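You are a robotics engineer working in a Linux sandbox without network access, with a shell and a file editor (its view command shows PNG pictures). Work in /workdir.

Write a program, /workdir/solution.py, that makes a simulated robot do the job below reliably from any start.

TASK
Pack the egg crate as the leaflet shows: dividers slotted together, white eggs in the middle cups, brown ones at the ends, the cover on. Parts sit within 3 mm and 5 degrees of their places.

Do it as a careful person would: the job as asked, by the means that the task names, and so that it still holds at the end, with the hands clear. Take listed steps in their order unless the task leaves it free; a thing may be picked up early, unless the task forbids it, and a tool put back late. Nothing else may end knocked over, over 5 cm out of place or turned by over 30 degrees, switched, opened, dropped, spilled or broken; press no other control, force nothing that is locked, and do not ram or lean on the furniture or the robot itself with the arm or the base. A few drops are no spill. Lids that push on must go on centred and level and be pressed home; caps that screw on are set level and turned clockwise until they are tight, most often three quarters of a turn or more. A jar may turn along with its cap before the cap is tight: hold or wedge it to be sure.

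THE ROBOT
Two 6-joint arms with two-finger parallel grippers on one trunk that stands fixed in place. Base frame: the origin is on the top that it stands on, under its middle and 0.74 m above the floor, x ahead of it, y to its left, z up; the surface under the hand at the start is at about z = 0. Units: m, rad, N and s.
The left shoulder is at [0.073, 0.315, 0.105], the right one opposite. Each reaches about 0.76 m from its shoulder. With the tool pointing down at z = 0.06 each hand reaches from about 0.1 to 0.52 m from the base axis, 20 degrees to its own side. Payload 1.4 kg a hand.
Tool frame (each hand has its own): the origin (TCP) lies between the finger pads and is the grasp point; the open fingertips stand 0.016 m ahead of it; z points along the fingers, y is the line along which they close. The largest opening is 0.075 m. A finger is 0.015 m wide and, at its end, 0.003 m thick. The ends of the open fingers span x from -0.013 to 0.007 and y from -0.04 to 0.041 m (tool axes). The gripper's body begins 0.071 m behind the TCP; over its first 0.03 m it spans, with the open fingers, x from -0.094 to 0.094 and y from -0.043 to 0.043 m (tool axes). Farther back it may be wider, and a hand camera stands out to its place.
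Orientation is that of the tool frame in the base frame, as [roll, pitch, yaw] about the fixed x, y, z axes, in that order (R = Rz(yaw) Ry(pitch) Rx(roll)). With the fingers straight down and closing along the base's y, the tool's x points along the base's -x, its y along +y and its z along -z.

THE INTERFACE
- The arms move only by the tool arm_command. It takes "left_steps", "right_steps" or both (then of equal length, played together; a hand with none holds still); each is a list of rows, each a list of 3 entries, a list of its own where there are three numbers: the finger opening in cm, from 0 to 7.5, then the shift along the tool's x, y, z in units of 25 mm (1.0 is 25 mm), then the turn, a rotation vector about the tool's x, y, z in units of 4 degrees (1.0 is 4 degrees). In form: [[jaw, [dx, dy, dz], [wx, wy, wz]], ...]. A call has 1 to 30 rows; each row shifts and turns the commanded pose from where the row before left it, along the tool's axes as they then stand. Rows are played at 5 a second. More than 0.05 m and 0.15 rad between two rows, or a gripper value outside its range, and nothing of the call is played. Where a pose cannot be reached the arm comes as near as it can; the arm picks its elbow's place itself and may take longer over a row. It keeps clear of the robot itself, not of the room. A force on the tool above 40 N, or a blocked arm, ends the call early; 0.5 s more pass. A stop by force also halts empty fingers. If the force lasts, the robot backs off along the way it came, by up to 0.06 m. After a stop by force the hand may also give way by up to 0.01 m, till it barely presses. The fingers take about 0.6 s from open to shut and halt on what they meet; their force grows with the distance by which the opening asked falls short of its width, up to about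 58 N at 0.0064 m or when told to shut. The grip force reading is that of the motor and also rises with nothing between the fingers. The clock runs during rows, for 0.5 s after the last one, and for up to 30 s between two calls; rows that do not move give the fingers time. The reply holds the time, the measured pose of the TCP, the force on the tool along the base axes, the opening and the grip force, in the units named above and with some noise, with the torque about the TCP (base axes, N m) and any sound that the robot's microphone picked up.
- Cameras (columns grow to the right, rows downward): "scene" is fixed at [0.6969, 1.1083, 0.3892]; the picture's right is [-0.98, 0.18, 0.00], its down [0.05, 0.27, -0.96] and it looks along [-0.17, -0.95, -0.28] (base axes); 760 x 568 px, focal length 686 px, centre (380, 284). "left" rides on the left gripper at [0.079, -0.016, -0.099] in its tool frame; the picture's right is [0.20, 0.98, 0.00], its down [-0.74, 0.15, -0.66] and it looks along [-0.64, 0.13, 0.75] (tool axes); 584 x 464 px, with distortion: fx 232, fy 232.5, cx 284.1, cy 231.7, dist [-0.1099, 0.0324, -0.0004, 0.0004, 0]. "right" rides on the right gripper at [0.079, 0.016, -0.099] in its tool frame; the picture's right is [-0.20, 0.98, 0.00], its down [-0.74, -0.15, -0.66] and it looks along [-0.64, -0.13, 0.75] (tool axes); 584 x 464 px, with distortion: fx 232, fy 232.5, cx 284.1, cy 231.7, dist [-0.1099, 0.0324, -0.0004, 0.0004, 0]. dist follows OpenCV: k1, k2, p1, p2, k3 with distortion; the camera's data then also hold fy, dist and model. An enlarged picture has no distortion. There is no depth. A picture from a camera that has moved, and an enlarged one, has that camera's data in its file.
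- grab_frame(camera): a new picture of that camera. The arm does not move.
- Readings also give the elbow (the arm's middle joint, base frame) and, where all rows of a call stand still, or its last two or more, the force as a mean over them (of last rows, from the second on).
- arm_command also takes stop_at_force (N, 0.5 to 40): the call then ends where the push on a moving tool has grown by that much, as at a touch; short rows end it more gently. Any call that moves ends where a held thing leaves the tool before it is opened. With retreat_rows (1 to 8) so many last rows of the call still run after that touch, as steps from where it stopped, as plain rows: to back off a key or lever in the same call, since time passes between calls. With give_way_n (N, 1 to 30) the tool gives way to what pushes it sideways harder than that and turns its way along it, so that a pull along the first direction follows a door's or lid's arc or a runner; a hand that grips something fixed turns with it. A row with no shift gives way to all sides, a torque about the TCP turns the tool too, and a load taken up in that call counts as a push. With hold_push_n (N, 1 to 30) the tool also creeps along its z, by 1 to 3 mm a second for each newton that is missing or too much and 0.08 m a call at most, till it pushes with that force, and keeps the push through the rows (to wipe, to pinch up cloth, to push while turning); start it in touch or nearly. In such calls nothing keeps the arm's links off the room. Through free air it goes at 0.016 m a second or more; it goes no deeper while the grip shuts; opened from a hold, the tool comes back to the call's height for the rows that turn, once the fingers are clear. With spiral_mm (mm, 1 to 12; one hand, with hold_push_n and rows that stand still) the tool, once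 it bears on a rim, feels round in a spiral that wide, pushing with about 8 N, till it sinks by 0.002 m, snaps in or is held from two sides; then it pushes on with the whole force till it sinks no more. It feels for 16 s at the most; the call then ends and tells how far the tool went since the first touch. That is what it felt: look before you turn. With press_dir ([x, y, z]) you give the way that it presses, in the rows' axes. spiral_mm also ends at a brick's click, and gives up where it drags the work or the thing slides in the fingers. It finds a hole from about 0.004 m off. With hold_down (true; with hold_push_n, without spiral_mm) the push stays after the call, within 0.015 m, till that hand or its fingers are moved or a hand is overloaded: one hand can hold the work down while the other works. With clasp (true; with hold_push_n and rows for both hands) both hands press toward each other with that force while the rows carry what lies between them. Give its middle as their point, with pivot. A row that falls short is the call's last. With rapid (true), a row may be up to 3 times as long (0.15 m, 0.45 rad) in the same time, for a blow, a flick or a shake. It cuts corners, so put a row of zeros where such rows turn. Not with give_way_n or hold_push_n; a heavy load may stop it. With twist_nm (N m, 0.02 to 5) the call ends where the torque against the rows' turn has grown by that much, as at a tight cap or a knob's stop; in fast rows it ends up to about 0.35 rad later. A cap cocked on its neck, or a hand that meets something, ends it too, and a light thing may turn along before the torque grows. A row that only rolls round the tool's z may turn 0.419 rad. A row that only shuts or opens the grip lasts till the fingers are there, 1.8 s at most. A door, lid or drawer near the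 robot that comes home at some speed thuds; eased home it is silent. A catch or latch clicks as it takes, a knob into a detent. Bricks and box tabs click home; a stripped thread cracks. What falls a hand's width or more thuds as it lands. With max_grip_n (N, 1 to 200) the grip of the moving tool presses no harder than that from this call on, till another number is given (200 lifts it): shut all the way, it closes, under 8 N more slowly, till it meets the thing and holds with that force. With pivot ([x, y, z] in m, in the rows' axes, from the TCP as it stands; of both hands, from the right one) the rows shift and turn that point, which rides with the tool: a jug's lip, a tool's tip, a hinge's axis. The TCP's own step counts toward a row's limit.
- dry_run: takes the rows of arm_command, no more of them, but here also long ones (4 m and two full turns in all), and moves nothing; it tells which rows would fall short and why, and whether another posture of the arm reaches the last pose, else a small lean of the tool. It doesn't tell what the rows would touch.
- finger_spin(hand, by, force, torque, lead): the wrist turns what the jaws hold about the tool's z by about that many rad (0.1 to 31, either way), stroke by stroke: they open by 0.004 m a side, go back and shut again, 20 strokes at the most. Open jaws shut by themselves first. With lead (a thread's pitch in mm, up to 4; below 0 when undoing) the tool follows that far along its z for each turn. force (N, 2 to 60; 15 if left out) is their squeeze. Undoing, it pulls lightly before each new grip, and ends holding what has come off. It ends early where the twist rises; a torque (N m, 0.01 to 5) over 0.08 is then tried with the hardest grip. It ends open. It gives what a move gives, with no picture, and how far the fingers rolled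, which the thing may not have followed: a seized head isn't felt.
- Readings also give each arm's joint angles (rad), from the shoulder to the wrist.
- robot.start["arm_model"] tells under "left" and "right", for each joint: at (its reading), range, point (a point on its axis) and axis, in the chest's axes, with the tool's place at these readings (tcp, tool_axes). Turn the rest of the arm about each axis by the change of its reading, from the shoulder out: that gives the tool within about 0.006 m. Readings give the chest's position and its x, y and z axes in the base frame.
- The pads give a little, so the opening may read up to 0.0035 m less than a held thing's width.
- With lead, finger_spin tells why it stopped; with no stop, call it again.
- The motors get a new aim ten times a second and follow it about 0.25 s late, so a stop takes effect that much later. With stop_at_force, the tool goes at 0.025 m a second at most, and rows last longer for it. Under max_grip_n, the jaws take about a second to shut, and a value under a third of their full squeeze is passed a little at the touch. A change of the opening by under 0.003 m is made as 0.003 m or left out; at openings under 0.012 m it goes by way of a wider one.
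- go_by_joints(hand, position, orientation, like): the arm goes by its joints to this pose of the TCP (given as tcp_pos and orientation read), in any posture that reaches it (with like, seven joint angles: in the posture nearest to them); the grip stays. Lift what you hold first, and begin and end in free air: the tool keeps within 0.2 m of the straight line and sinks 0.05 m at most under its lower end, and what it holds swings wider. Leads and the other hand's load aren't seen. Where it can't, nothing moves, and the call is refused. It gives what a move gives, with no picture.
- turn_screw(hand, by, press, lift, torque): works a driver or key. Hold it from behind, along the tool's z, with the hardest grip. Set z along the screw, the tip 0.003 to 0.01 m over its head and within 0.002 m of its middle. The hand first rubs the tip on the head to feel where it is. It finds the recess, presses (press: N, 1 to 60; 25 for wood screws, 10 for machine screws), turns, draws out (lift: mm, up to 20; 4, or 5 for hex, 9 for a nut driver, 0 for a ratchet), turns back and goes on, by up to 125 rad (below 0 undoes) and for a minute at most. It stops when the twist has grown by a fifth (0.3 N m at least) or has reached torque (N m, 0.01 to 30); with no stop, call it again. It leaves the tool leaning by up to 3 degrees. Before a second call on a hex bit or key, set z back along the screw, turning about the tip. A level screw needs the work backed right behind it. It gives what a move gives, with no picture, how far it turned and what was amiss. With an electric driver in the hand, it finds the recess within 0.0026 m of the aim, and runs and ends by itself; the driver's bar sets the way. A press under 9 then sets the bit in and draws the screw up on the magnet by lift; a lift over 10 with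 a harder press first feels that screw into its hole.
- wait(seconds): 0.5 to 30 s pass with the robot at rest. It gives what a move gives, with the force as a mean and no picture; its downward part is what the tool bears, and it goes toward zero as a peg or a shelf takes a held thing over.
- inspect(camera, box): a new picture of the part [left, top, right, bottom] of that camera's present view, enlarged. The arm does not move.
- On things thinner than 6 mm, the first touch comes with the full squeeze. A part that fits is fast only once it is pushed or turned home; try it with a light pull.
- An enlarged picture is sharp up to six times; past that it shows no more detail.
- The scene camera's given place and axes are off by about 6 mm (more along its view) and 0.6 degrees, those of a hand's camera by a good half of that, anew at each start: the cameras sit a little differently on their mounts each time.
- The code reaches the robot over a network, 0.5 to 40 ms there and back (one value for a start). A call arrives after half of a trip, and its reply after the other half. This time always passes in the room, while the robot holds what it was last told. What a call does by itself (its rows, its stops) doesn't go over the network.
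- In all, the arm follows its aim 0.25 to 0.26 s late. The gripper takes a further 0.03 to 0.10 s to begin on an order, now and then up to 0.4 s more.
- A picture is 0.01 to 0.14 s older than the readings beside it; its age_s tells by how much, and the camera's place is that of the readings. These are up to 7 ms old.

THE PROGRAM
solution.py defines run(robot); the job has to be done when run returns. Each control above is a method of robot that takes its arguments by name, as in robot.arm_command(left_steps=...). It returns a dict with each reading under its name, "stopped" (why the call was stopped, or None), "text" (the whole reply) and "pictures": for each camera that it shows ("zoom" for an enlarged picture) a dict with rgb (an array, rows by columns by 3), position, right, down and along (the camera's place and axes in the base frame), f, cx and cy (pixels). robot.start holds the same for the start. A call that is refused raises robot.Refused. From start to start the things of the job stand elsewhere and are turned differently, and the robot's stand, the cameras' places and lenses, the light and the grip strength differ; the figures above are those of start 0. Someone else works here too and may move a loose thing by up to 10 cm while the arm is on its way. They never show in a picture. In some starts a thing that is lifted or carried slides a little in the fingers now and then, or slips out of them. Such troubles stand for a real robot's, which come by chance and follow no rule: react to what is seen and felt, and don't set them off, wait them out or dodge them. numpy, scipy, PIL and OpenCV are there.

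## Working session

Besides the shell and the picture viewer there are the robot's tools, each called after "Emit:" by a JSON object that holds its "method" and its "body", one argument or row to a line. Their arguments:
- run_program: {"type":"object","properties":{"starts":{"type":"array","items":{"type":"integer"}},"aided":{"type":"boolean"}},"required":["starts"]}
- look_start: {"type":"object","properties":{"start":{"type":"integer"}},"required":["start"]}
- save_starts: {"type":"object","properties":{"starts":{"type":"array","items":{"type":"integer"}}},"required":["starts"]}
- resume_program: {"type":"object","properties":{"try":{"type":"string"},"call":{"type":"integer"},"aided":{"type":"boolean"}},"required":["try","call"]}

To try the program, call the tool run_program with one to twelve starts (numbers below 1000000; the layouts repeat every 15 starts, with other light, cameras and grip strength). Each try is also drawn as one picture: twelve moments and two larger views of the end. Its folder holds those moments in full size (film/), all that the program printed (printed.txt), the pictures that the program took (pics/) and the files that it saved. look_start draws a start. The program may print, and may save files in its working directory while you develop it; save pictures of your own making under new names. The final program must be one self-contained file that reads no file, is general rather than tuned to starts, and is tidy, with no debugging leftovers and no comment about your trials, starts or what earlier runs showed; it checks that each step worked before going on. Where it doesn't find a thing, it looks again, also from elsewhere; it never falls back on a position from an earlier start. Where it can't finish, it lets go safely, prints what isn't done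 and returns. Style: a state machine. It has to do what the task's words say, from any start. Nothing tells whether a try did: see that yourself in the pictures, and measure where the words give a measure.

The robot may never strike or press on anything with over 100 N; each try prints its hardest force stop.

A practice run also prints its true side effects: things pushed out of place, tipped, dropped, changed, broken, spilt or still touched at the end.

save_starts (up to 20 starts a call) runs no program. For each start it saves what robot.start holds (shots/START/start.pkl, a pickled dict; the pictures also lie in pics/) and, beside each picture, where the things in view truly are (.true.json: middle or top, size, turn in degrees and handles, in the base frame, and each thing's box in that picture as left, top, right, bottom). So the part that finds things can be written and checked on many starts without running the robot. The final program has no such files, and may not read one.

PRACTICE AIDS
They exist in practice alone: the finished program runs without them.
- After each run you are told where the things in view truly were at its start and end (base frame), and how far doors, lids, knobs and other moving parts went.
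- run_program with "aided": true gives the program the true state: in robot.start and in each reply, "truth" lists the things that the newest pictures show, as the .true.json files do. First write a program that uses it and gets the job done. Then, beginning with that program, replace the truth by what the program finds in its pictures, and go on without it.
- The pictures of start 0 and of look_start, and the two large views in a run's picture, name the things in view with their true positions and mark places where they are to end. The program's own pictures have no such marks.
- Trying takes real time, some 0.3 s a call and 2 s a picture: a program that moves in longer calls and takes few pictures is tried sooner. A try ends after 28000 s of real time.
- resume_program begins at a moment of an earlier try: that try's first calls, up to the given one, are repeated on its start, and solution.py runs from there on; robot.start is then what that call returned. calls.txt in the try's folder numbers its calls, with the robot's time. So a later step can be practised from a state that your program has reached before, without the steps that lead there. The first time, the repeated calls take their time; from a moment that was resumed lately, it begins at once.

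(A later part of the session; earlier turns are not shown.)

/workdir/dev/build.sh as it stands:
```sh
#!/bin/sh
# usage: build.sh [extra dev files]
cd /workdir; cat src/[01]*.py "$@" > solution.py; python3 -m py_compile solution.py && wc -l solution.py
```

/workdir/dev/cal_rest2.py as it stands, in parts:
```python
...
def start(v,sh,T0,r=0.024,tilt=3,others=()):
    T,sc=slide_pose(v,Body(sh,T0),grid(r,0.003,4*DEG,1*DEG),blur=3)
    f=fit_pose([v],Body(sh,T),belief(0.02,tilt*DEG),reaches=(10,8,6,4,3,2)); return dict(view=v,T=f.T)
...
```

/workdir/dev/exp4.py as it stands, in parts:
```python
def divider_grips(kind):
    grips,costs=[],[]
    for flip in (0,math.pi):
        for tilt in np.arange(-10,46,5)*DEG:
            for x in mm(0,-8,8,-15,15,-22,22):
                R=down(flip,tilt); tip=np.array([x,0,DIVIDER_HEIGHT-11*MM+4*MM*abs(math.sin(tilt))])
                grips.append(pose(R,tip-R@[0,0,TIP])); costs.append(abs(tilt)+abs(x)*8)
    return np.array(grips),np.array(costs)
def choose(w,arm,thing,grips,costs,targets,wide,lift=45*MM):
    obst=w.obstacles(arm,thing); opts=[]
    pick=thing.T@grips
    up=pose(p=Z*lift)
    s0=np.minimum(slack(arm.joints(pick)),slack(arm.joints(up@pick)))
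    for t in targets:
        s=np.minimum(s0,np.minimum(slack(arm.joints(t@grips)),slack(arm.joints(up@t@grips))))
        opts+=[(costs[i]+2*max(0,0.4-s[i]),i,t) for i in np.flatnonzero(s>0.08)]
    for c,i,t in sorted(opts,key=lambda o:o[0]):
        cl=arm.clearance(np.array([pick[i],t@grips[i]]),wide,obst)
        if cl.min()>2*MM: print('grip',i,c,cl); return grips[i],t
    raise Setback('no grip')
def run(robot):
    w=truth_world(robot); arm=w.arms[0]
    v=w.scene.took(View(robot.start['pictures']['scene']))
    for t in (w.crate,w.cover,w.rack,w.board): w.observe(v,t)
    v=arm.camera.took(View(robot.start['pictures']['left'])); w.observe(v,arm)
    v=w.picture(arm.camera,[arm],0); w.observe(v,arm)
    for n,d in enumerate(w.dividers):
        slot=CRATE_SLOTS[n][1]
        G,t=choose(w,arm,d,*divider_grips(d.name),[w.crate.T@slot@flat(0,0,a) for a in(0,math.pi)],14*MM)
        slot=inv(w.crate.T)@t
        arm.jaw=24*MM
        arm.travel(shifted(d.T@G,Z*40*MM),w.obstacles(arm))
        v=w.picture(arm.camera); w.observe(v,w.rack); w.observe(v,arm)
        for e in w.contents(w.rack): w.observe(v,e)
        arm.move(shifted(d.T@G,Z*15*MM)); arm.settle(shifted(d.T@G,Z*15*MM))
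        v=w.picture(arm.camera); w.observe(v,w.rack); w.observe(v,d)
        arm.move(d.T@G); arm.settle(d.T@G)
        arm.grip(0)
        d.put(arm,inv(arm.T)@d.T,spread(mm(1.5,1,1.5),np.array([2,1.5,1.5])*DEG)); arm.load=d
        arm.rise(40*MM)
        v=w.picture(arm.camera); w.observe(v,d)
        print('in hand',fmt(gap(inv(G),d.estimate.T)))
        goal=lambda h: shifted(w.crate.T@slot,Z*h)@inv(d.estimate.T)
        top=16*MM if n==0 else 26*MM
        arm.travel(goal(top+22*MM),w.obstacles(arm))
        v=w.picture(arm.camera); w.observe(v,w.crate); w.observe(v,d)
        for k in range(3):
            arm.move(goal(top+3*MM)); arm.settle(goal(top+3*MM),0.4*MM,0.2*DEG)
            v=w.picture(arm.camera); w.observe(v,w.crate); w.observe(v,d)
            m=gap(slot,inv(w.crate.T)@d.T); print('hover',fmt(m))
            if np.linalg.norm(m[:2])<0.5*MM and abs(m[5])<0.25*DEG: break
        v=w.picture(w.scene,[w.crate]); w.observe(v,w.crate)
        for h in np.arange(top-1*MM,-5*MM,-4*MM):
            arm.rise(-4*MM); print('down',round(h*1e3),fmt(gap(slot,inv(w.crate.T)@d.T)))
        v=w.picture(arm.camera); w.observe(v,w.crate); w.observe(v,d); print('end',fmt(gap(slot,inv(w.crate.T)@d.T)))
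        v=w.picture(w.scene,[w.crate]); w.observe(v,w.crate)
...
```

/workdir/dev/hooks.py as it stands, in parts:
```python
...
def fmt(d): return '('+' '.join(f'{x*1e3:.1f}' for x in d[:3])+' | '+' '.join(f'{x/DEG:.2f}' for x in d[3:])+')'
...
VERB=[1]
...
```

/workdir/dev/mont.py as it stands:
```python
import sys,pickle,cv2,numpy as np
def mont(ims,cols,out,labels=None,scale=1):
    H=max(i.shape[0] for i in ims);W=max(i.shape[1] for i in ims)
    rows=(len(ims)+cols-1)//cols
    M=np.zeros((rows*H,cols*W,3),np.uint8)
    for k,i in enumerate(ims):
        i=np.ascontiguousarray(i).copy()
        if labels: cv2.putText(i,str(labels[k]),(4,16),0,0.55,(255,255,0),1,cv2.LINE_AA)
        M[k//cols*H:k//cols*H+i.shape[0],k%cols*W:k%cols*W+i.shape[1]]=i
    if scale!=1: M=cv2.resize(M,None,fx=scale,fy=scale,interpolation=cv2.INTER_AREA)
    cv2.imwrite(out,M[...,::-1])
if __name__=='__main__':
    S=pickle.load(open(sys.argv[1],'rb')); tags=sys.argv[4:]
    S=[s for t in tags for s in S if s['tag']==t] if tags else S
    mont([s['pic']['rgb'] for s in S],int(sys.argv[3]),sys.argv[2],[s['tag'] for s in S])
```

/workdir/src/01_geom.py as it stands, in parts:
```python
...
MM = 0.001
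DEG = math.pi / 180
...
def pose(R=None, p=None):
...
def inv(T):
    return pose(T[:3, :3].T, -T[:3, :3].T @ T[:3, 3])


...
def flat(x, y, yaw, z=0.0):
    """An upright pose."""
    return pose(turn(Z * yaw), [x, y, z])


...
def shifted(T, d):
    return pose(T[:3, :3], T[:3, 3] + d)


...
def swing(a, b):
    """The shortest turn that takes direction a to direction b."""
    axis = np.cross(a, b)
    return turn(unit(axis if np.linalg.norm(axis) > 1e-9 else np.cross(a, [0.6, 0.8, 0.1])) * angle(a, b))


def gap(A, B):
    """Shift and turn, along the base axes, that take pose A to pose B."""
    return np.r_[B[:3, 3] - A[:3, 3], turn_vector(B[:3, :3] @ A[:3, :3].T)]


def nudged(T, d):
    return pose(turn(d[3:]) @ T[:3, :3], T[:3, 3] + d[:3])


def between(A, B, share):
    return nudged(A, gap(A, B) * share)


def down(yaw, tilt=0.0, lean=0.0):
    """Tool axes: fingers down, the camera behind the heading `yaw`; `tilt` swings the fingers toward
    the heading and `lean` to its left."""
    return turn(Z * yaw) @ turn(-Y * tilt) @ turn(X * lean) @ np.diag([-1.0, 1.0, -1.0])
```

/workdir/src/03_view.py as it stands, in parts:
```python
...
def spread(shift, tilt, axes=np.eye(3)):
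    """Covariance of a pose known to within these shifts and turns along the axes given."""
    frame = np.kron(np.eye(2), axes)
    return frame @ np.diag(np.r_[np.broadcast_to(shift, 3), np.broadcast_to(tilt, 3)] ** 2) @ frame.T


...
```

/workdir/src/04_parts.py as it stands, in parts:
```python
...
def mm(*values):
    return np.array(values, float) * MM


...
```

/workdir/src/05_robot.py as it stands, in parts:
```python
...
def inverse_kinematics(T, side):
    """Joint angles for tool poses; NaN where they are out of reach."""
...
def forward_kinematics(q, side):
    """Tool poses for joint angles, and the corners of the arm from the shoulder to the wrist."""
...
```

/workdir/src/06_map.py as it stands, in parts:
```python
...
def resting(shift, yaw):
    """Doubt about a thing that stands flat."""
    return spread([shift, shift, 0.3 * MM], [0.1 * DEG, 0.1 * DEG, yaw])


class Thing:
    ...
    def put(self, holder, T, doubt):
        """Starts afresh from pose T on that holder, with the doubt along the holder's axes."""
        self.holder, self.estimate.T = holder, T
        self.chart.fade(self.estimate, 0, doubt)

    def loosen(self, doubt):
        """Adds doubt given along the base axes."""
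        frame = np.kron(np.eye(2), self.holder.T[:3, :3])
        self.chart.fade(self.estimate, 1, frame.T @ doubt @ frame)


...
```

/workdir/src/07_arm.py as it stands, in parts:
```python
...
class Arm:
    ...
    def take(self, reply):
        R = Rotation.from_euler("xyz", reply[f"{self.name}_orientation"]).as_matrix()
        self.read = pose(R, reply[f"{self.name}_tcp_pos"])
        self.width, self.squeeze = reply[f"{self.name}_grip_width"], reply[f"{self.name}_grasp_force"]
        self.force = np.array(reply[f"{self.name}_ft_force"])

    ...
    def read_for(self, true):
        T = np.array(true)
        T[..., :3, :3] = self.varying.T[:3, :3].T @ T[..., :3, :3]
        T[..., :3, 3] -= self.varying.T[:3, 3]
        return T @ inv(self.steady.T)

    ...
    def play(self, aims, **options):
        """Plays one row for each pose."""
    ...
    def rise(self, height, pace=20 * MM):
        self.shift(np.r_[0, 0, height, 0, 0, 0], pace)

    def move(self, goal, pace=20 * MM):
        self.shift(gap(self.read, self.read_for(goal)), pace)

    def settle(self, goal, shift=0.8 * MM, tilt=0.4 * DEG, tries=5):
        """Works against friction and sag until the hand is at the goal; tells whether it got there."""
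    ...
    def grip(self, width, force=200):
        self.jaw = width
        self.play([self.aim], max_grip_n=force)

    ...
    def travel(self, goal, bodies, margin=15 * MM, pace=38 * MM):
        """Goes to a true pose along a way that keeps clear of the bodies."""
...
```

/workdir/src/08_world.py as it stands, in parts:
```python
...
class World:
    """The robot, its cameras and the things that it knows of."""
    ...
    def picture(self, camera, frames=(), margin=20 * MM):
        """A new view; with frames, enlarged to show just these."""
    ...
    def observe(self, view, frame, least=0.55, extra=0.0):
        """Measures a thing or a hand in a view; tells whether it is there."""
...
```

View /workdir/v/a.png

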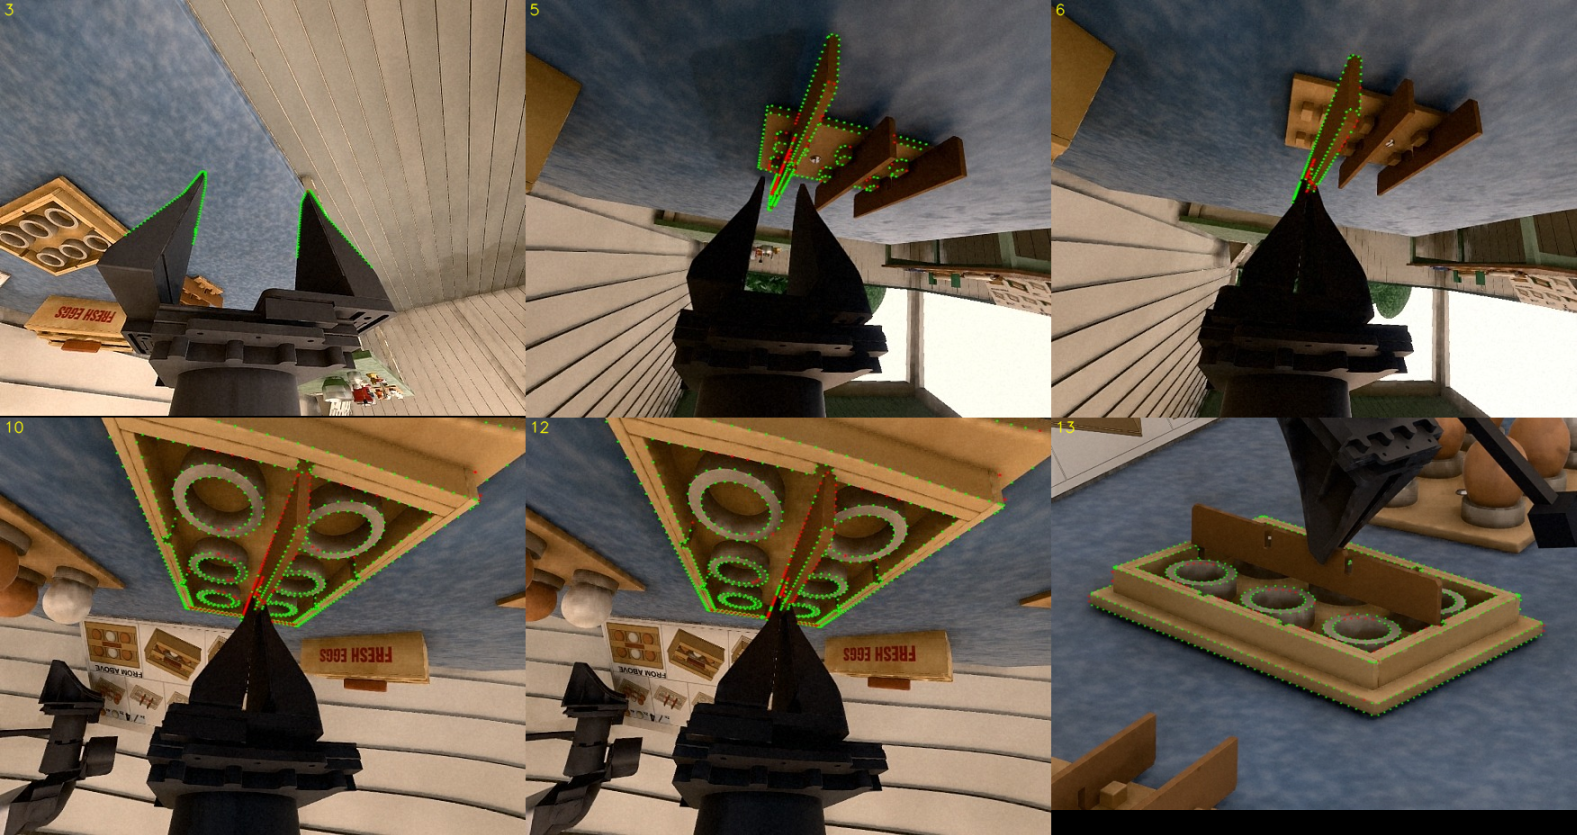

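```bash
cd /workdir; cat > dev/exp5.py <<'E'

def run(robot):
    VERB[0]=0
    w=World(robot); arm=w.arms[0]; log=[]
    rng=np.random.default_rng(0)
    for T in (pose(down(-0.9,0.4),[0.41,0.25,0.13]),pose(down(0.5,0.0),[0.3,0.35,0.13])):
        arm.travel(T,[])
        q=inverse_kinematics(arm.aim,1)
        def go(q,tag,n=1):
            A=forward_kinematics(q,1)[0]; t=robot.start['t']; arm.play([A]*n); log.append((tag,q.copy(),inverse_kinematics(arm.read,1),arm.force))
        go(q,'s')
        for n,s in((8,1),(16,-1),(16,1)):
            for i in range(n): q=q+s*0.002*np.array([1,1,1,1.5,1.5,1.5]); go(q,'ramp')
        for i in range(3): go(q,'wait',5)
        for i in range(40):
            q=q+rng.normal(size=6)*0.012; go(q,'rand',2)
    _pk.dump(log,open('log.pkl','wb'))
E
dev/build.sh dev/hooks.py dev/exp5.py
cat > dev/plot.py <<'E'
import cv2,numpy as np
def plot(series,W=520,H=300,title='',dots=False):
    im=np.full((H,W,3),255,np.uint8); cols=[(200,0,0),(0,120,0),(0,0,220),(200,120,0),(140,0,160),(0,150,150)]
    xs=np.concatenate([np.asarray(s[0],float) for s in series]); ys=np.concatenate([np.asarray(s[1],float) for s in series])
    x0,x1,y0,y1=xs.min(),xs.max()+1e-9,ys.min(),ys.max()+1e-9
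    f=lambda x,y:(int(45+(x-x0)/(x1-x0)*(W-55)),int(H-20-(y-y0)/(y1-y0)*(H-40)))
    for t in np.linspace(0,1,5):
        y=y0+t*(y1-y0); cv2.line(im,f(x0,y),f(x1,y),(225,225,225)); cv2.putText(im,f'{y:.1f}',(0,f(x0,y)[1]),0,0.38,(0,0,0))
        x=x0+t*(x1-x0); cv2.putText(im,f'{x:.1f}',(f(x,y0)[0]-20,H-5),0,0.38,(0,0,0))
    if y0<0<y1: cv2.line(im,f(x0,0),f(x1,0),(150,150,150))
    for k,(x,y) in enumerate(series):
        p=[f(a,b) for a,b in zip(x,y)]
        for a in p: cv2.circle(im,a,2,cols[k%6],-1)
        if not dots:
            for a,b in zip(p,p[1:]): cv2.line(im,a,b,cols[k%6],1,cv2.LINE_AA)
    cv2.putText(im,title,(60,14),0,0.5,(0,0,0)); return im
E
```

```text
1168 solution.py
```

Emit:
{"method": "run_program", "body": {
  "starts": [0,16]
}}

```text
start 0: the program ran to its end; ended at 148 s after 170 calls; force stops 0; side effects: none; picture: runs/008_start0/film.png
truly, at the start (base frame, m): egg crate middle [0.414, 0.224, 0.014], turned 123.0 degrees; long divider middle [0.619, 0.4, 0.019], turned -135.0 degrees; short divider middle [0.555, 0.463, 0.019], turned -135.0 degrees; short divider middle [0.587, 0.431, 0.019], turned -135.0 degrees; brown hen egg middle [0.247, -0.021, 0.038], turned -135.0 degrees; white hen egg middle [0.302, 0.035, 0.038], turned -135.0 degrees; brown hen egg middle [0.192, -0.076, 0.038], turned -135.0 degrees; brown hen egg middle [0.247, 0.09, 0.038], turned -135.0 degrees; white hen egg middle [0.136, -0.021, 0.038], turned -135.0 degrees; brown hen egg middle [0.192, 0.035, 0.038], turned -135.0 degrees; crate cover middle [0.762, 0.174, 0.047], turned -95.0 degrees; leaflet middle [0.516, -0.177, 0.133], turned -133.0 degrees
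truly, at the end (base frame, m): egg crate middle [0.414, 0.224, 0.014], turned 123.0 degrees; long divider middle [0.619, 0.4, 0.019], turned -135.0 degrees; short divider middle [0.555, 0.463, 0.019], turned -135.0 degrees; short divider middle [0.587, 0.431, 0.019], turned -135.0 degrees; brown hen egg middle [0.247, -0.021, 0.038], turned -135.0 degrees; white hen egg middle [0.302, 0.035, 0.038], turned -135.0 degrees; brown hen egg middle [0.247, 0.09, 0.038], turned -135.0 degrees; brown hen egg middle [0.192, 0.035, 0.038], turned -135.0 degrees; crate cover middle [0.762, 0.174, 0.047], turned -95.0 degrees; leaflet middle [0.516, -0.177, 0.133], turned -133.0 degrees

start 16: the program ran to its end; ended at 148 s after 170 calls; force stops 0; side effects: none; picture: runs/008_start16/film.png
truly, at the start (base frame, m): egg crate middle [0.403, 0.153, 0.014], turned -126.0 degrees; long divider middle [0.583, 0.435, 0.019], turned -135.0 degrees; short divider middle [0.52, 0.499, 0.019], turned -135.0 degrees; short divider middle [0.552, 0.467, 0.019], turned -135.0 degrees; brown hen egg middle [0.211, 0.015, 0.038], turned -135.0 degrees; white hen egg middle [0.267, 0.07, 0.038], turned -135.0 degrees; brown hen egg middle [0.156, -0.04, 0.038], turned -135.0 degrees; brown hen egg middle [0.211, 0.125, 0.038], turned -135.0 degrees; white hen egg middle [0.101, 0.015, 0.038], turned -135.0 degrees; brown hen egg middle [0.156, 0.07, 0.038], turned -135.0 degrees; crate cover middle [0.758, 0.305, 0.047], turned 93.0 degrees; leaflet middle [0.516, -0.074, 0.133], turned -126.0 degrees
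truly, at the end (base frame, m): egg crate middle [0.403, 0.153, 0.014], turned -126.0 degrees; long divider middle [0.583, 0.435, 0.019], turned -135.0 degrees; short divider middle [0.52, 0.499, 0.019], turned -135.0 degrees; short divider middle [0.552, 0.467, 0.019], turned -135.0 degrees; brown hen egg middle [0.211, 0.015, 0.038], turned -135.0 degrees; white hen egg middle [0.267, 0.07, 0.038], turned -135.0 degrees; brown hen egg middle [0.156, -0.04, 0.038], turned -135.0 degrees; brown hen egg middle [0.211, 0.125, 0.038], turned -135.0 degrees; white hen egg middle [0.101, 0.015, 0.038], turned -135.0 degrees; brown hen egg middle [0.156, 0.07, 0.038], turned -135.0 degrees; crate cover middle [0.758, 0.305, 0.047], turned 93.0 degrees; leaflet middle [0.516, -0.074, 0.133], turned -126.0 degrees
```

```bash
cd /workdir; cat > dev/t4.py <<'E'
exec(open('/workdir/dev/lib.py').read())
from plot import plot
ims=[]
L=pickle.load(open('runs/008_start0/log.pkl','rb')); n=len(L)//2
for j in range(6):
    P=L[:44]; A=np.array([l[1][j] for l in P])*1e3; R=np.array([l[2][j] for l in P])*1e3
    P=L[n:n+44]; A2=np.array([l[1][j] for l in P])*1e3; R2=np.array([l[2][j] for l in P])*1e3
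    ims.append(plot([(range(44),A-A[0]),(range(44),R-A[0]),(range(44),R2-A2[0])],title=f'j{j} aim,read'))
for j in range(6):
    S=[]
    for f in('008_start0','008_start16'):
      L=pickle.load(open(f'runs/{f}/log.pkl','rb'))
      for P in(L[43:n],L[n+43:]):
        A=np.array([l[1][j] for l in P])*1e3; R=np.array([l[2][j] for l in P])*1e3
        S.append((A[1:]-R[:-1],np.diff(R)))
    ims.append(plot(S,title=f'j{j} move vs aim-read',dots=True))
mont(ims,3,'v/a.png')
E
python3 dev/t4.py
```

```text
(no output)
```

View /workdir/v/a.png

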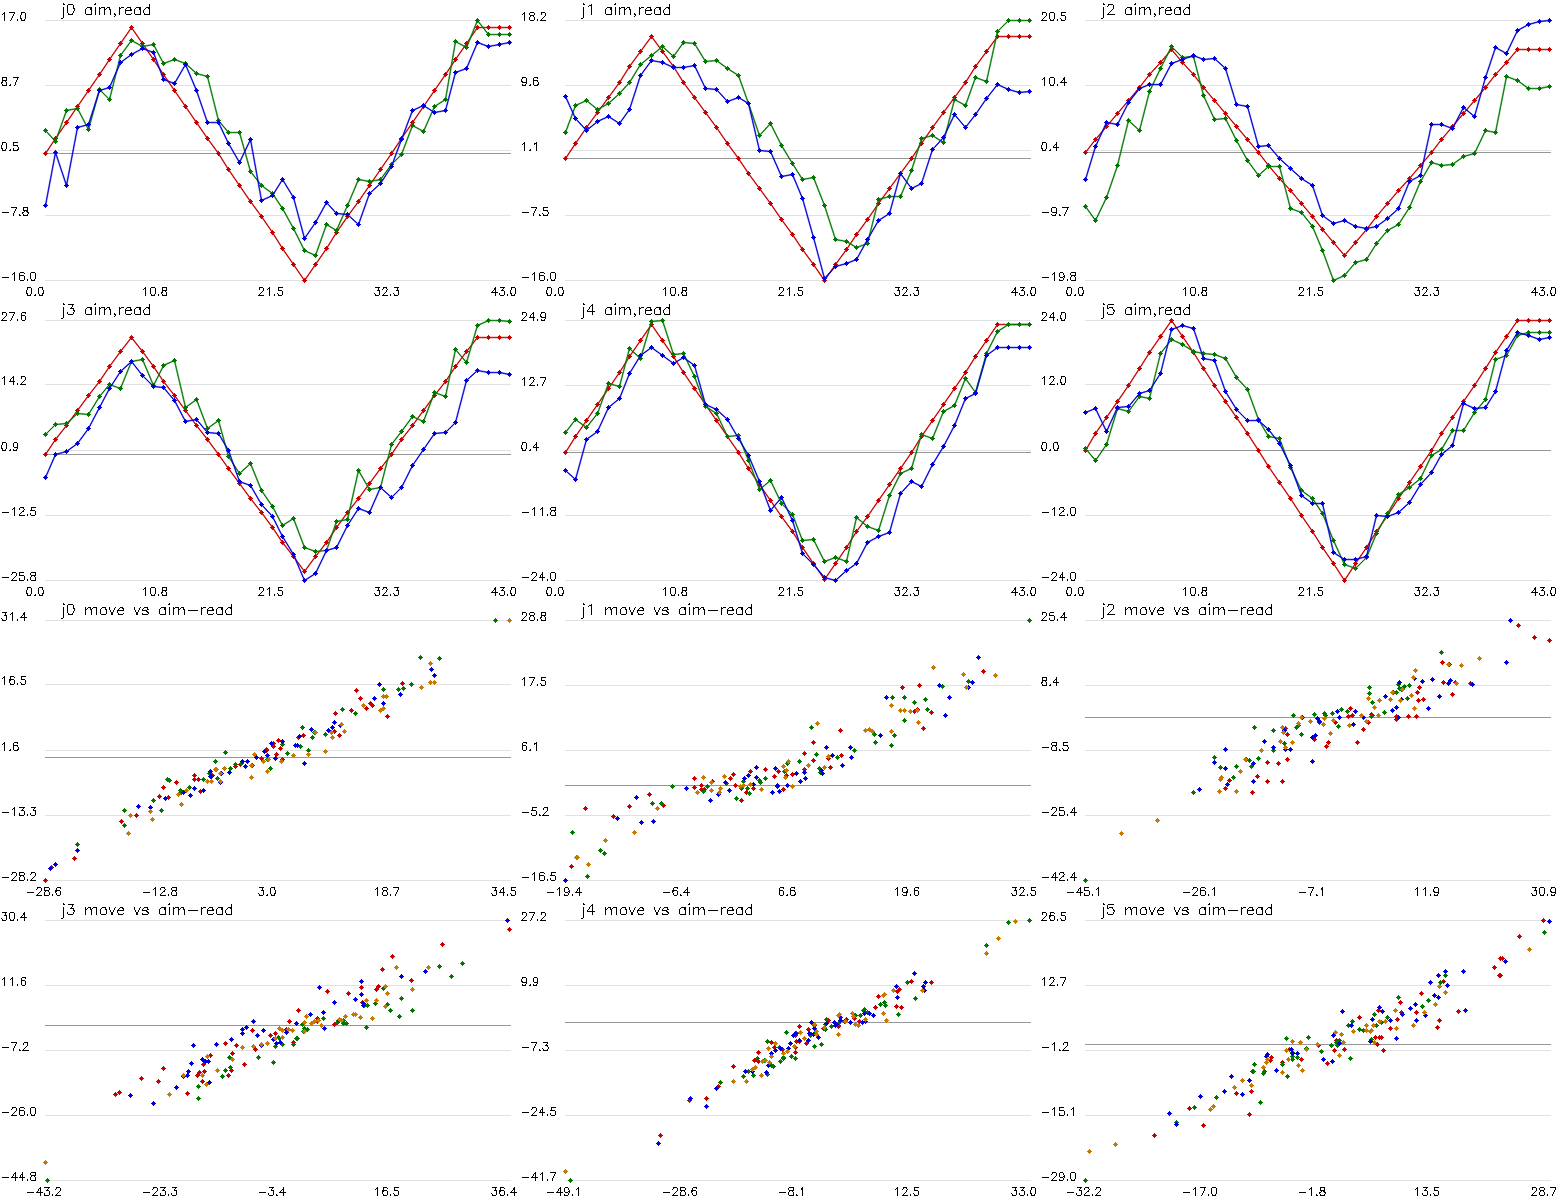

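```bash
cd /workdir; python3 - <<'E'
s=open('dev/exp4.py').read()
a=s.index("        for k in range(3):\n            arm.move(goal(top+3")
s=s[:a]+'''        VERB[0]=0
        err=lambda: gap(slot,inv(w.crate.T)@d.T)
        def spiral():
            r=robot.arm_command(left_steps=[[0,[0,0,0],[0,0,0]]]*3,hold_push_n=6,spiral_mm=4,press_dir=(arm.T[:3,:3].T@-Z).tolist())
            arm.take(r); arm.aim=arm.read; print({k:v for k,v in r.items() if not k.startswith(('left_','right_','chest')) and k not in('text','pictures','truth')})
        def sweep():
            S=(w.crate.T@slot)[:3,:3]
            arm.rise(-7*MM)
            for k in range(4):
                e=err()
                if e[2]<13.3*MM: break
                A=arm.aim; off=S@[(0,1,-1,0)[k]*MM,0,0]
                arm.play([shifted(A,off+S@[0,y*MM,0]) for y in(1.5,3,1.5,0,-1.5,-3,-1.5,0)]+[A])
                print('   sweep',k,fmt(err()),arm.force)
            if err()[2]<13.3*MM: arm.rise(-13*MM); 
        for trial in range(8):
            arm.move(goal(19*MM)); arm.settle(goal(19*MM),1.2*MM,0.3*DEG,3)
            v=w.picture(arm.camera); w.crate.loosen(resting(2*MM,1*DEG)); w.observe(v,w.crate)
            arm.settle(goal(19*MM),1.0*MM,0.3*DEG,3)
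            print('TRIAL',n,trial,fmt(err()))
            (spiral if trial%2==0 else sweep)()
            print(' RESULT',fmt(err()),arm.force)
            ok=err()[2]<4*MM
            if ok and trial>=5: break
            arm.rise((30 if not ok else 26)*MM-err()[2]-gap(arm.read,arm.aim)[2])
        arm.grip(14*MM); arm.load=None; d.put(w.crate,slot,spread(mm(1,1,1),1*DEG)); arm.rise(45*MM)
        v=w.picture(arm.camera); w.observe(v,w.crate); w.observe(v,d)
'''
open('dev/exp6.py','w').write(s)
E
dev/build.sh dev/hooks.py dev/exp6.py
```

```text
1225 solution.py
```

Emit:
{"method": "run_program", "body": {
  "starts": [0],
  "aided": true
}}

```text
start 0: the program crashed; ended at 228 s after 135 calls; force stops 0; side effects: ec short1 is still touched; picture: runs/009_start0/film.png
truly, at the start (base frame, m): egg crate middle [0.414, 0.224, 0.014], turned 123.0 degrees; long divider middle [0.619, 0.4, 0.019], turned -135.0 degrees; short divider middle [0.555, 0.463, 0.019], turned -135.0 degrees; short divider middle [0.587, 0.431, 0.019], turned -135.0 degrees; brown hen egg middle [0.247, -0.021, 0.038], turned -135.0 degrees; white hen egg middle [0.302, 0.035, 0.038], turned -135.0 degrees; brown hen egg middle [0.192, -0.076, 0.038], turned -135.0 degrees; brown hen egg middle [0.247, 0.09, 0.038], turned -135.0 degrees; white hen egg middle [0.136, -0.021, 0.038], turned -135.0 degrees; brown hen egg middle [0.192, 0.035, 0.038], turned -135.0 degrees; crate cover middle [0.762, 0.174, 0.047], turned -95.0 degrees; leaflet middle [0.516, -0.177, 0.133], turned -133.0 degrees
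truly, at the end (base frame, m): egg crate middle [0.407, 0.227, 0.014], turned 120.0 degrees; long divider middle [0.407, 0.228, 0.024], turned 120.0 degrees; short divider middle [0.555, 0.463, 0.019], turned -135.0 degrees; short divider middle [0.418, 0.2, 0.038], turned -150.0 degrees; brown hen egg middle [0.247, -0.021, 0.038], turned -135.0 degrees; white hen egg middle [0.302, 0.035, 0.038], turned -135.0 degrees; brown hen egg middle [0.192, -0.076, 0.038], turned -135.0 degrees; brown hen egg middle [0.247, 0.09, 0.038], turned -135.0 degrees; white hen egg middle [0.136, -0.021, 0.038], turned -135.0 degrees; brown hen egg middle [0.192, 0.035, 0.038], turned -135.0 degrees; crate cover middle [0.762, 0.174, 0.047], turned -95.0 degrees; leaflet middle [0.516, -0.177, 0.133], turned -133.0 degrees
 -3.1 14.5 | 0.08 -1.58 1.83) [-1.3 -0.8  3.3]
 RESULT (2.0 -3.1 14.5 | 0.08 -1.58 1.83) [-1.3 -0.8  3.3]
   see v22 left crate: s0.97 n496 (0.4 0.9 0.3 | -0.16 -0.00 0.13)
TRIAL 1 2 (1.3 -1.3 15.2 | 0.09 -0.99 0.63)
{'stopped': 'stopped in row 3 (left hand): it sank and bears again, or is held from two sides; the commanded pose is now the measured one', 't': 187.0, "left joints allow a turn about the tool's z of": [2.967, -1.222], 'the left tool went since the first touch': [0.0008, -0.0008, -0.0153], 'stopped in row 3 (left hand)': 'it sank and bears again, or is held from two sides; the commanded pose is now the measured one'}
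 RESULT (0.2 -1.6 -0.2 | 0.92 -0.87 0.02) [-0.5  0.3 -0.2]
   see v23 left crate: s0.97 n495 (-0.1 -1.0 0.2 | 0.15 -0.06 -0.22)
TRIAL 1 3 (-0.2 -0.2 18.3 | -0.05 0.01 0.03)
   sweep 0 (0.4 0.4 10.6 | -0.22 0.05 -0.12) [-0.3  0.7 -0.1]
 RESULT (-0.0 -0.1 0.9 | -0.21 -0.15 -0.06) [0.7 0.4 0.9]
   see v24 left crate: s0.97 n503 (0.2 1.0 -0.1 | 0.04 -0.00 0.08)
TRIAL 1 4 (-0.2 1.0 19.3 | 0.02 0.03 0.02)
{'stopped': None, 't': 221.8, "left joints allow a turn about the tool's z of": [2.967, -1.222], 'the left tool went since the first touch': [-0.0008, 0.002, -0.0005]}
 RESULT (-2.8 1.3 15.6 | -1.32 3.33 0.57) [1.5 1.4 8. ]
   see v25 left crate: s0.97 n520 (-1.7 -0.2 0.1 | 0.18 0.06 -0.26)
TRIAL 1 5 (1.9 8.5 13.9 | 2.11 -0.59 -0.05)
 RESULT (1.1 7.8 11.8 | 1.43 -0.05 0.00) [-0.7 -0.2  9.3]
Traceback (most recent call last):
  File "solution.py", line 1215, in run
    arm.move(goal(19*MM)); arm.settle(goal(19*MM),1.2*MM,0.3*DEG,3)
    ~~~~~~~~^^^^^^^^^^^^^
  File "solution.py", line 935, in move
    self.shift(gap(self.read, self.read_for(goal)), pace)
    ~~~~~~~~~~^^^^^^^^^^^^^^^^^^^^^^^^^^^^^^^^^^^^^^^^^^^
  File "solution.py", line 929, in shift
    self.play([nudged(start, d * share) for share in eased(max(count, 1))] + [nudged(start, d)])
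    ~~~~~~~~~^^^^^^^^^^^^^^^^^^^^^^^^^^^^^^^^^^^^^^^^^^^^^^^^^^^^^^^^^^^^^^^^^^^^^^^^^^^^^^^^^^^
  File "solution.py", line 1122, in _play2
    try: _play(self,aims,**o)
         ~~~~~^^^^^^^^^^^^^^^
  File "solution.py", line 922, in play
    raise Setback(f"the {self.name} arm stopped: {reply['stopped'] or 'it fell short'}")
<run_path>.Setback: the left arm stopped: it fell short
```

```bash
cd /workdir; grep -v "^      l" runs/009_start0/printed.txt | sed -n '14,200p' | cut -c1-330
```

```text
   see v5 left long: s0.64 n176 (0.2 1.3 -0.7 | -0.02 0.02 0.09)
   see v6 left long: s0.73 n112 (1.5 1.6 -1.0 | 0.98 -0.44 -0.19)
in hand (-0.4 0.3 1.5 | -0.30 -0.57 0.23)
   see v7 left crate: s0.95 n527 (1.8 4.2 3.0 | -0.17 -1.97 -0.04)
   see v7 left long: s0.42 n64 (0.2 -0.3 -0.5 | -0.02 0.68 -0.02)
   see v8 left crate: s0.88 n522 (0.9 2.1 0.2 | 0.04 -0.09 0.38)
TRIAL 0 0 (0.6 0.1 19.1 | -0.26 -0.06 0.08)
{'stopped': 'stopped in row 3 (left hand): it sank and bears again, or is held from two sides; the commanded pose is now the measured one', 't': 37.3, "left joints allow a turn about the tool's z of": [1.222, -2.967], 'the left tool went since the first touch': [0.0088, -0.0088, -0.0092], 'stopped in row 3 (left hand)': 'it sank
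 RESULT (-17.5 -5.3 9.6 | -2.27 7.03 0.06) [ 0.1  0.7 -0.3]
   see v9 left crate: s0.87 n510 (-0.5 -1.9 -0.1 | 0.03 0.00 -0.29)
TRIAL 0 1 (-0.2 -0.2 18.5 | 0.17 -0.09 -0.11)
   sweep 0 (-1.3 -2.3 13.6 | -0.15 -0.03 -0.27) [-0.8 -0.5  0.4]
   sweep 1 (-1.6 -1.4 13.4 | -0.10 -0.09 -0.42) [ 0.2 -0.9  0. ]
   sweep 2 (-1.1 -2.0 13.1 | -0.05 -0.32 -0.34) [-0.2  0.1  1. ]
 RESULT (-1.7 -2.2 11.1 | -0.34 0.02 -0.14) [-0.5  1.6  8.9]
   see v10 left crate: s0.88 n505 (-0.3 0.9 -0.3 | 0.01 0.00 -0.05)
TRIAL 0 2 (-1.1 -0.6 19.9 | -0.15 0.26 -0.10)
{'stopped': 'stopped in row 3 (left hand): it sank and bears again, or is held from two sides; the commanded pose is now the measured one', 't': 69.5, "left joints allow a turn about the tool's z of": [1.222, -2.967], 'the left tool went since the first touch': [0.0016, -0.0019, -0.0057], 'stopped in row 3 (left hand)': 'it sank
 RESULT (-2.4 0.4 5.7 | 0.43 -0.94 0.34) [ 0.2  0.6 -0.6]
   see v11 left crate: s0.87 n503 (0.1 0.3 0.3 | 0.00 -0.02 0.11)
TRIAL 0 3 (0.2 -0.1 19.0 | -0.24 0.15 -0.09)
   sweep 0 (0.1 -0.2 13.0 | -0.05 0.31 0.01) [ 0.  -0.3  0.2]
 RESULT (-1.0 0.0 9.4 | -0.24 0.65 0.04) [-0.6 -0.1  6.5]
   see v12 left crate: s0.86 n467 (-1.3 -1.6 -0.8 | 0.05 0.12 -0.40)
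TRIAL 0 4 (-1.6 -3.4 21.9 | -0.47 0.55 0.39)
{'stopped': 'stopped in row 3 (left hand): it sank and bears again, or is held from two sides; the commanded pose is now the measured one', 't': 87.0, "left joints allow a turn about the tool's z of": [1.222, -2.967], 'the left tool went since the first touch': [0.0, -0.0003, -0.0055], 'stopped in row 3 (left hand)': 'it sank an
 RESULT (-2.0 -4.4 17.1 | -0.94 1.34 0.51) [-0.3  0.1 -0.8]
   see v13 left crate: s0.87 n506 (0.4 0.1 0.3 | -0.06 -0.08 0.04)
TRIAL 0 5 (0.3 -1.3 18.1 | -0.16 -0.02 0.14)
   sweep 0 (-0.6 -1.7 14.4 | -0.16 0.15 0.14) [-0.4  0.   1.8]
   sweep 1 (-1.1 -1.3 15.0 | -0.16 0.49 0.04) [0.8 0.6 2.3]
   sweep 2 (-1.1 -1.2 14.4 | -0.16 0.09 0.03) [0.6 0.5 2.2]
   sweep 3 (-0.7 -1.7 14.5 | -0.39 0.32 0.09) [0.2 0.7 2.2]
 RESULT (-0.7 -1.7 14.5 | -0.39 0.32 0.09) [0.2 0.7 2.2]
   see v14 left crate: s0.87 n509 (-0.1 -0.2 0.3 | -0.03 0.01 -0.09)
TRIAL 0 6 (-0.0 0.6 18.8 | 0.04 -0.06 0.01)
{'stopped': None, 't': 126.3, "left joints allow a turn about the tool's z of": [1.222, -2.967], 'the left tool went since the first touch': [0.0006, -0.0001, -0.0019]}
 RESULT (-3.1 -1.3 -0.7 | 0.48 2.38 0.69) [-3.5  3.   8. ]
   see v15 left crate: s0.91 n528 (0.4 -0.5 0.4 | 0.03 -0.01 0.02)
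   see v15 left long: s0.65 n155 (0.4 -0.3 0.4 | 0.17 -0.20 0.09)
grip 143 0.7446426540709519 [0.01 0.  ]
   see v16 left rack: s0.84 n181 (-0.1 3.4 -0.7 | -0.42 -0.52 0.29)
   see v16 left left: s0.97 n165 (-0.0 -0.1 0.1 | 0.06 0.03 -0.18)
   see v16 left short: s0.70 n140 (0.8 0.8 -1.0 | -0.65 -0.74 -0.22)
   see v16 left short: s0.98 n127 (0.2 1.1 -1.2 | -0.19 -0.08 -0.09)
   see v17 left rack: s0.81 n173 (0.2 -0.3 0.2 | -0.03 -0.10 -0.07)
   see v17 left short: s0.73 n136 (0.3 0.4 -0.5 | -0.10 -0.21 -0.03)
   see v18 left short: s0.81 n93 (0.7 1.5 -0.9 | -0.26 -0.27 0.17)
in hand (-1.3 0.4 1.0 | -0.00 -0.33 -0.03)
   see v19 left crate: s0.97 n497 (-1.7 -5.2 0.1 | -1.31 0.49 0.14)
   see v19 left short: s0.67 n76 (0.8 0.6 -0.6 | -0.12 -0.49 -0.18)
   see v20 left crate: s0.98 n498 (0.2 0.2 0.3 | -0.05 0.06 -0.04)
TRIAL 1 0 (1.3 -0.5 19.4 | -0.56 -0.07 0.23)
{'stopped': None, 't': 164.3, "left joints allow a turn about the tool's z of": [2.967, -1.222], 'the left tool went since the first touch': [-0.0005, -0.0001, -0.0058]}
 RESULT (0.6 -3.3 9.2 | -4.38 3.85 -0.87) [-2.  -2.9  8.9]
   see v21 left crate: s0.97 n525 (-5.8 3.9 -0.6 | 0.04 0.11 -2.36)
TRIAL 1 1 (1.7 -1.4 15.8 | 0.75 -1.35 1.82)
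   sweep 0 (2.0 -2.7 14.7 | 0.07 -1.38 1.83) [-1.8  0.3  4.3]
   sweep 1 (2.1 -2.8 14.5 | 0.02 -1.48 1.89) [-2.2  0.5  3.3]
   sweep 2 (2.1 -2.9 14.6 | 0.08 -1.68 1.89) [-1.9  0.1  3.7]
   sweep 3 (2.0 -3.1 14.5 | 0.08 -1.58 1.83) [-1.3 -0.8  3.3]
 RESULT (2.0 -3.1 14.5 | 0.08 -1.58 1.83) [-1.3 -0.8  3.3]
   see v22 left crate: s0.97 n496 (0.4 0.9 0.3 | -0.16 -0.00 0.13)
TRIAL 1 2 (1.3 -1.3 15.2 | 0.09 -0.99 0.63)
{'stopped': 'stopped in row 3 (left hand): it sank and bears again, or is held from two sides; the commanded pose is now the measured one', 't': 187.0, "left joints allow a turn about the tool's z of": [2.967, -1.222], 'the left tool went since the first touch': [0.0008, -0.0008, -0.0153], 'stopped in row 3 (left hand)': 'it san
 RESULT (0.2 -1.6 -0.2 | 0.92 -0.87 0.02) [-0.5  0.3 -0.2]
   see v23 left crate: s0.97 n495 (-0.1 -1.0 0.2 | 0.15 -0.06 -0.22)
TRIAL 1 3 (-0.2 -0.2 18.3 | -0.05 0.01 0.03)
   sweep 0 (0.4 0.4 10.6 | -0.22 0.05 -0.12) [-0.3  0.7 -0.1]
 RESULT (-0.0 -0.1 0.9 | -0.21 -0.15 -0.06) [0.7 0.4 0.9]
   see v24 left crate: s0.97 n503 (0.2 1.0 -0.1 | 0.04 -0.00 0.08)
TRIAL 1 4 (-0.2 1.0 19.3 | 0.02 0.03 0.02)
{'stopped': None, 't': 221.8, "left joints allow a turn about the tool's z of": [2.967, -1.222], 'the left tool went since the first touch': [-0.0008, 0.002, -0.0005]}
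 RESULT (-2.8 1.3 15.6 | -1.32 3.33 0.57) [1.5 1.4 8. ]
   see v25 left crate: s0.97 n520 (-1.7 -0.2 0.1 | 0.18 0.06 -0.26)
TRIAL 1 5 (1.9 8.5 13.9 | 2.11 -0.59 -0.05)
 RESULT (1.1 7.8 11.8 | 1.43 -0.05 0.00) [-0.7 -0.2  9.3]
Traceback (most recent call last):
  File "solution.py", line 1215, in run
    arm.move(goal(19*MM)); arm.settle(goal(19*MM),1.2*MM,0.3*DEG,3)
    ~~~~~~~~^^^^^^^^^^^^^
  File "solution.py", line 935, in move
    self.shift(gap(self.read, self.read_for(goal)), pace)
    ~~~~~~~~~~^^^^^^^^^^^^^^^^^^^^^^^^^^^^^^^^^^^^^^^^^^^
  File "solution.py", line 929, in shift
    self.play([nudged(start, d * share) for share in eased(max(count, 1))] + [nudged(start, d)])
    ~~~~~~~~~^^^^^^^^^^^^^^^^^^^^^^^^^^^^^^^^^^^^^^^^^^^^^^^^^^^^^^^^^^^^^^^^^^^^^^^^^^^^^^^^^^^
  File "solution.py", line 1122, in _play2
    try: _play(self,aims,**o)
         ~~~~~^^^^^^^^^^^^^^^
  File "solution.py", line 922, in play
    raise Setback(f"the {self.name} arm stopped: {reply['stopped'] or 'it fell short'}")
<run_path>.Setback: the left arm stopped: it fell short
```

```bash
cd /workdir; python3 - <<'E'
s=open('dev/exp4.py').read()
s=s.replace("DIVIDER_HEIGHT-11*MM+4*MM","DIVIDER_HEIGHT-17*MM+5*MM").replace("[w.crate.T@slot@flat(0,0,a) for a in(0,math.pi)],14*MM)\n        slot=inv(w.crate.T)@t","[w.crate.T@slot@flat(0,0,a,5*MM) for a in(0,math.pi)],14*MM)\n        slot=inv(w.crate.T)@t@flat(0,0,0,-5*MM)")
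s=s.replace("cl.min()>2*MM","cl.min()>0.5*MM").replace("arm.jaw=24*MM","arm.jaw=22*MM")
s=s.replace("d.put(arm,inv(arm.T)@d.T,spread(mm(1.5,1,1.5),np.array([2,1.5,1.5])*DEG)); arm.load=d",
"H=inv(arm.T)@d.T; H[:3,:3]=swing(H[:3,1],Y*np.sign(H[1,1]))@H[:3,:3]; H[1,3]=0; d.put(arm,H,spread(mm(1.5,.3,1.5),np.array([.6,1.5,.3])*DEG)); arm.load=d")
s=s.replace("v=w.picture(arm.camera); w.observe(v,d)\n        print('in hand',fmt(gap(inv(G),d.estimate.T)))","v=w.picture(arm.camera,[d]); w.observe(v,d,0.4)\n        print('in hand',fmt(gap(inv(G),d.estimate.T)))")
a=s.index("        for k in range(3):\n            arm.move(goal(top+3")
s=s[:a]+'''        VERB[0]=0
        err=lambda: gap(slot,inv(w.crate.T)@d.T)
        lag=lambda: gap(arm.read,arm.aim)[2]
        def aim_at(h): return nudged(arm.aim,gap(arm.read,arm.read_for(goal(h))))
        def sink(h): return shifted(arm.aim,Z*(h-err()[2]-lag()))
        def V0(S):
            arm.play([between(arm.aim,sink(9.5*MM),k) for k in(.4,.7,1,1)])
        def V1(S):
            A=shifted(sink(9.5*MM),S@[0,-2*MM,0])
            arm.play([between(arm.aim,A,k) for k in(.4,.7,1,1)]+[shifted(A,S@[0,y*MM,0]) for y in(1.5,3,4,5,6,7,8,5,2,0,-1,-2,-3,-4,-1,2)])
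        def V2(S):
            A=arm.aim; B=sink(9.5*MM)
            arm.play([shifted(between(A,B,(k+1)/24),S@[1.2*MM*math.sin(k*2*math.pi/10)*(k<22),3.5*MM*math.sin((k+1)*2*math.pi/6),0]) for k in range(24)])
        for trial in range(16):
            arm.move(goal(20*MM)); arm.settle(goal(20*MM),1.5*MM,0.3*DEG,2)
            v=w.picture(arm.camera); w.crate.loosen(resting(2*MM,1*DEG)); w.observe(v,w.crate)
            d.loosen(spread(mm(.5,.01,.5),np.array([.01,1,.01])*DEG,arm.T[:3,:3])); w.observe(v,d,0.3)
            if trial%4==0: v=w.picture(w.scene,[w.crate,d]); w.observe(v,w.crate); w.observe(v,d,0.4)
            arm.settle(goal(19*MM),1.0*MM,0.3*DEG,3)
            e0=err(); k=trial%3
            (V0,V1,V2)[k]((w.crate.T@slot)[:3,:3])
            e1=err(); f1=arm.force[2]; ok=False
            if e1[2]<14*MM: arm.play([between(arm.aim,sink(e1[2]-7*MM),k) for k in(.5,1,1)]); ok=err()[2]<e1[2]-3*MM
            print('TRIAL',n,trial,'V',k,'OK' if ok else '--',fmt(e0),fmt(e1),f1,'z %.1f'%(err()[2]*1e3),arm.force[2],'pitch %.1f'%(gap(inv(G),d.estimate.T)[4]/DEG))
            if ok and trial>=11: break
            arm.play([between(arm.aim,sink(24*MM),k) for k in(.3,.6,1,1)])
        arm.grip(14*MM); arm.load=None; d.put(w.crate,slot,spread(mm(1,1,1),1*DEG)); arm.rise(45*MM)
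        v=w.picture(arm.camera); w.observe(v,w.crate); w.observe(v,d)
        if n==1: break
'''
open('dev/exp6.py','w').write(s)
E
dev/build.sh dev/hooks.py dev/exp6.py
```

```text
1227 solution.py
```

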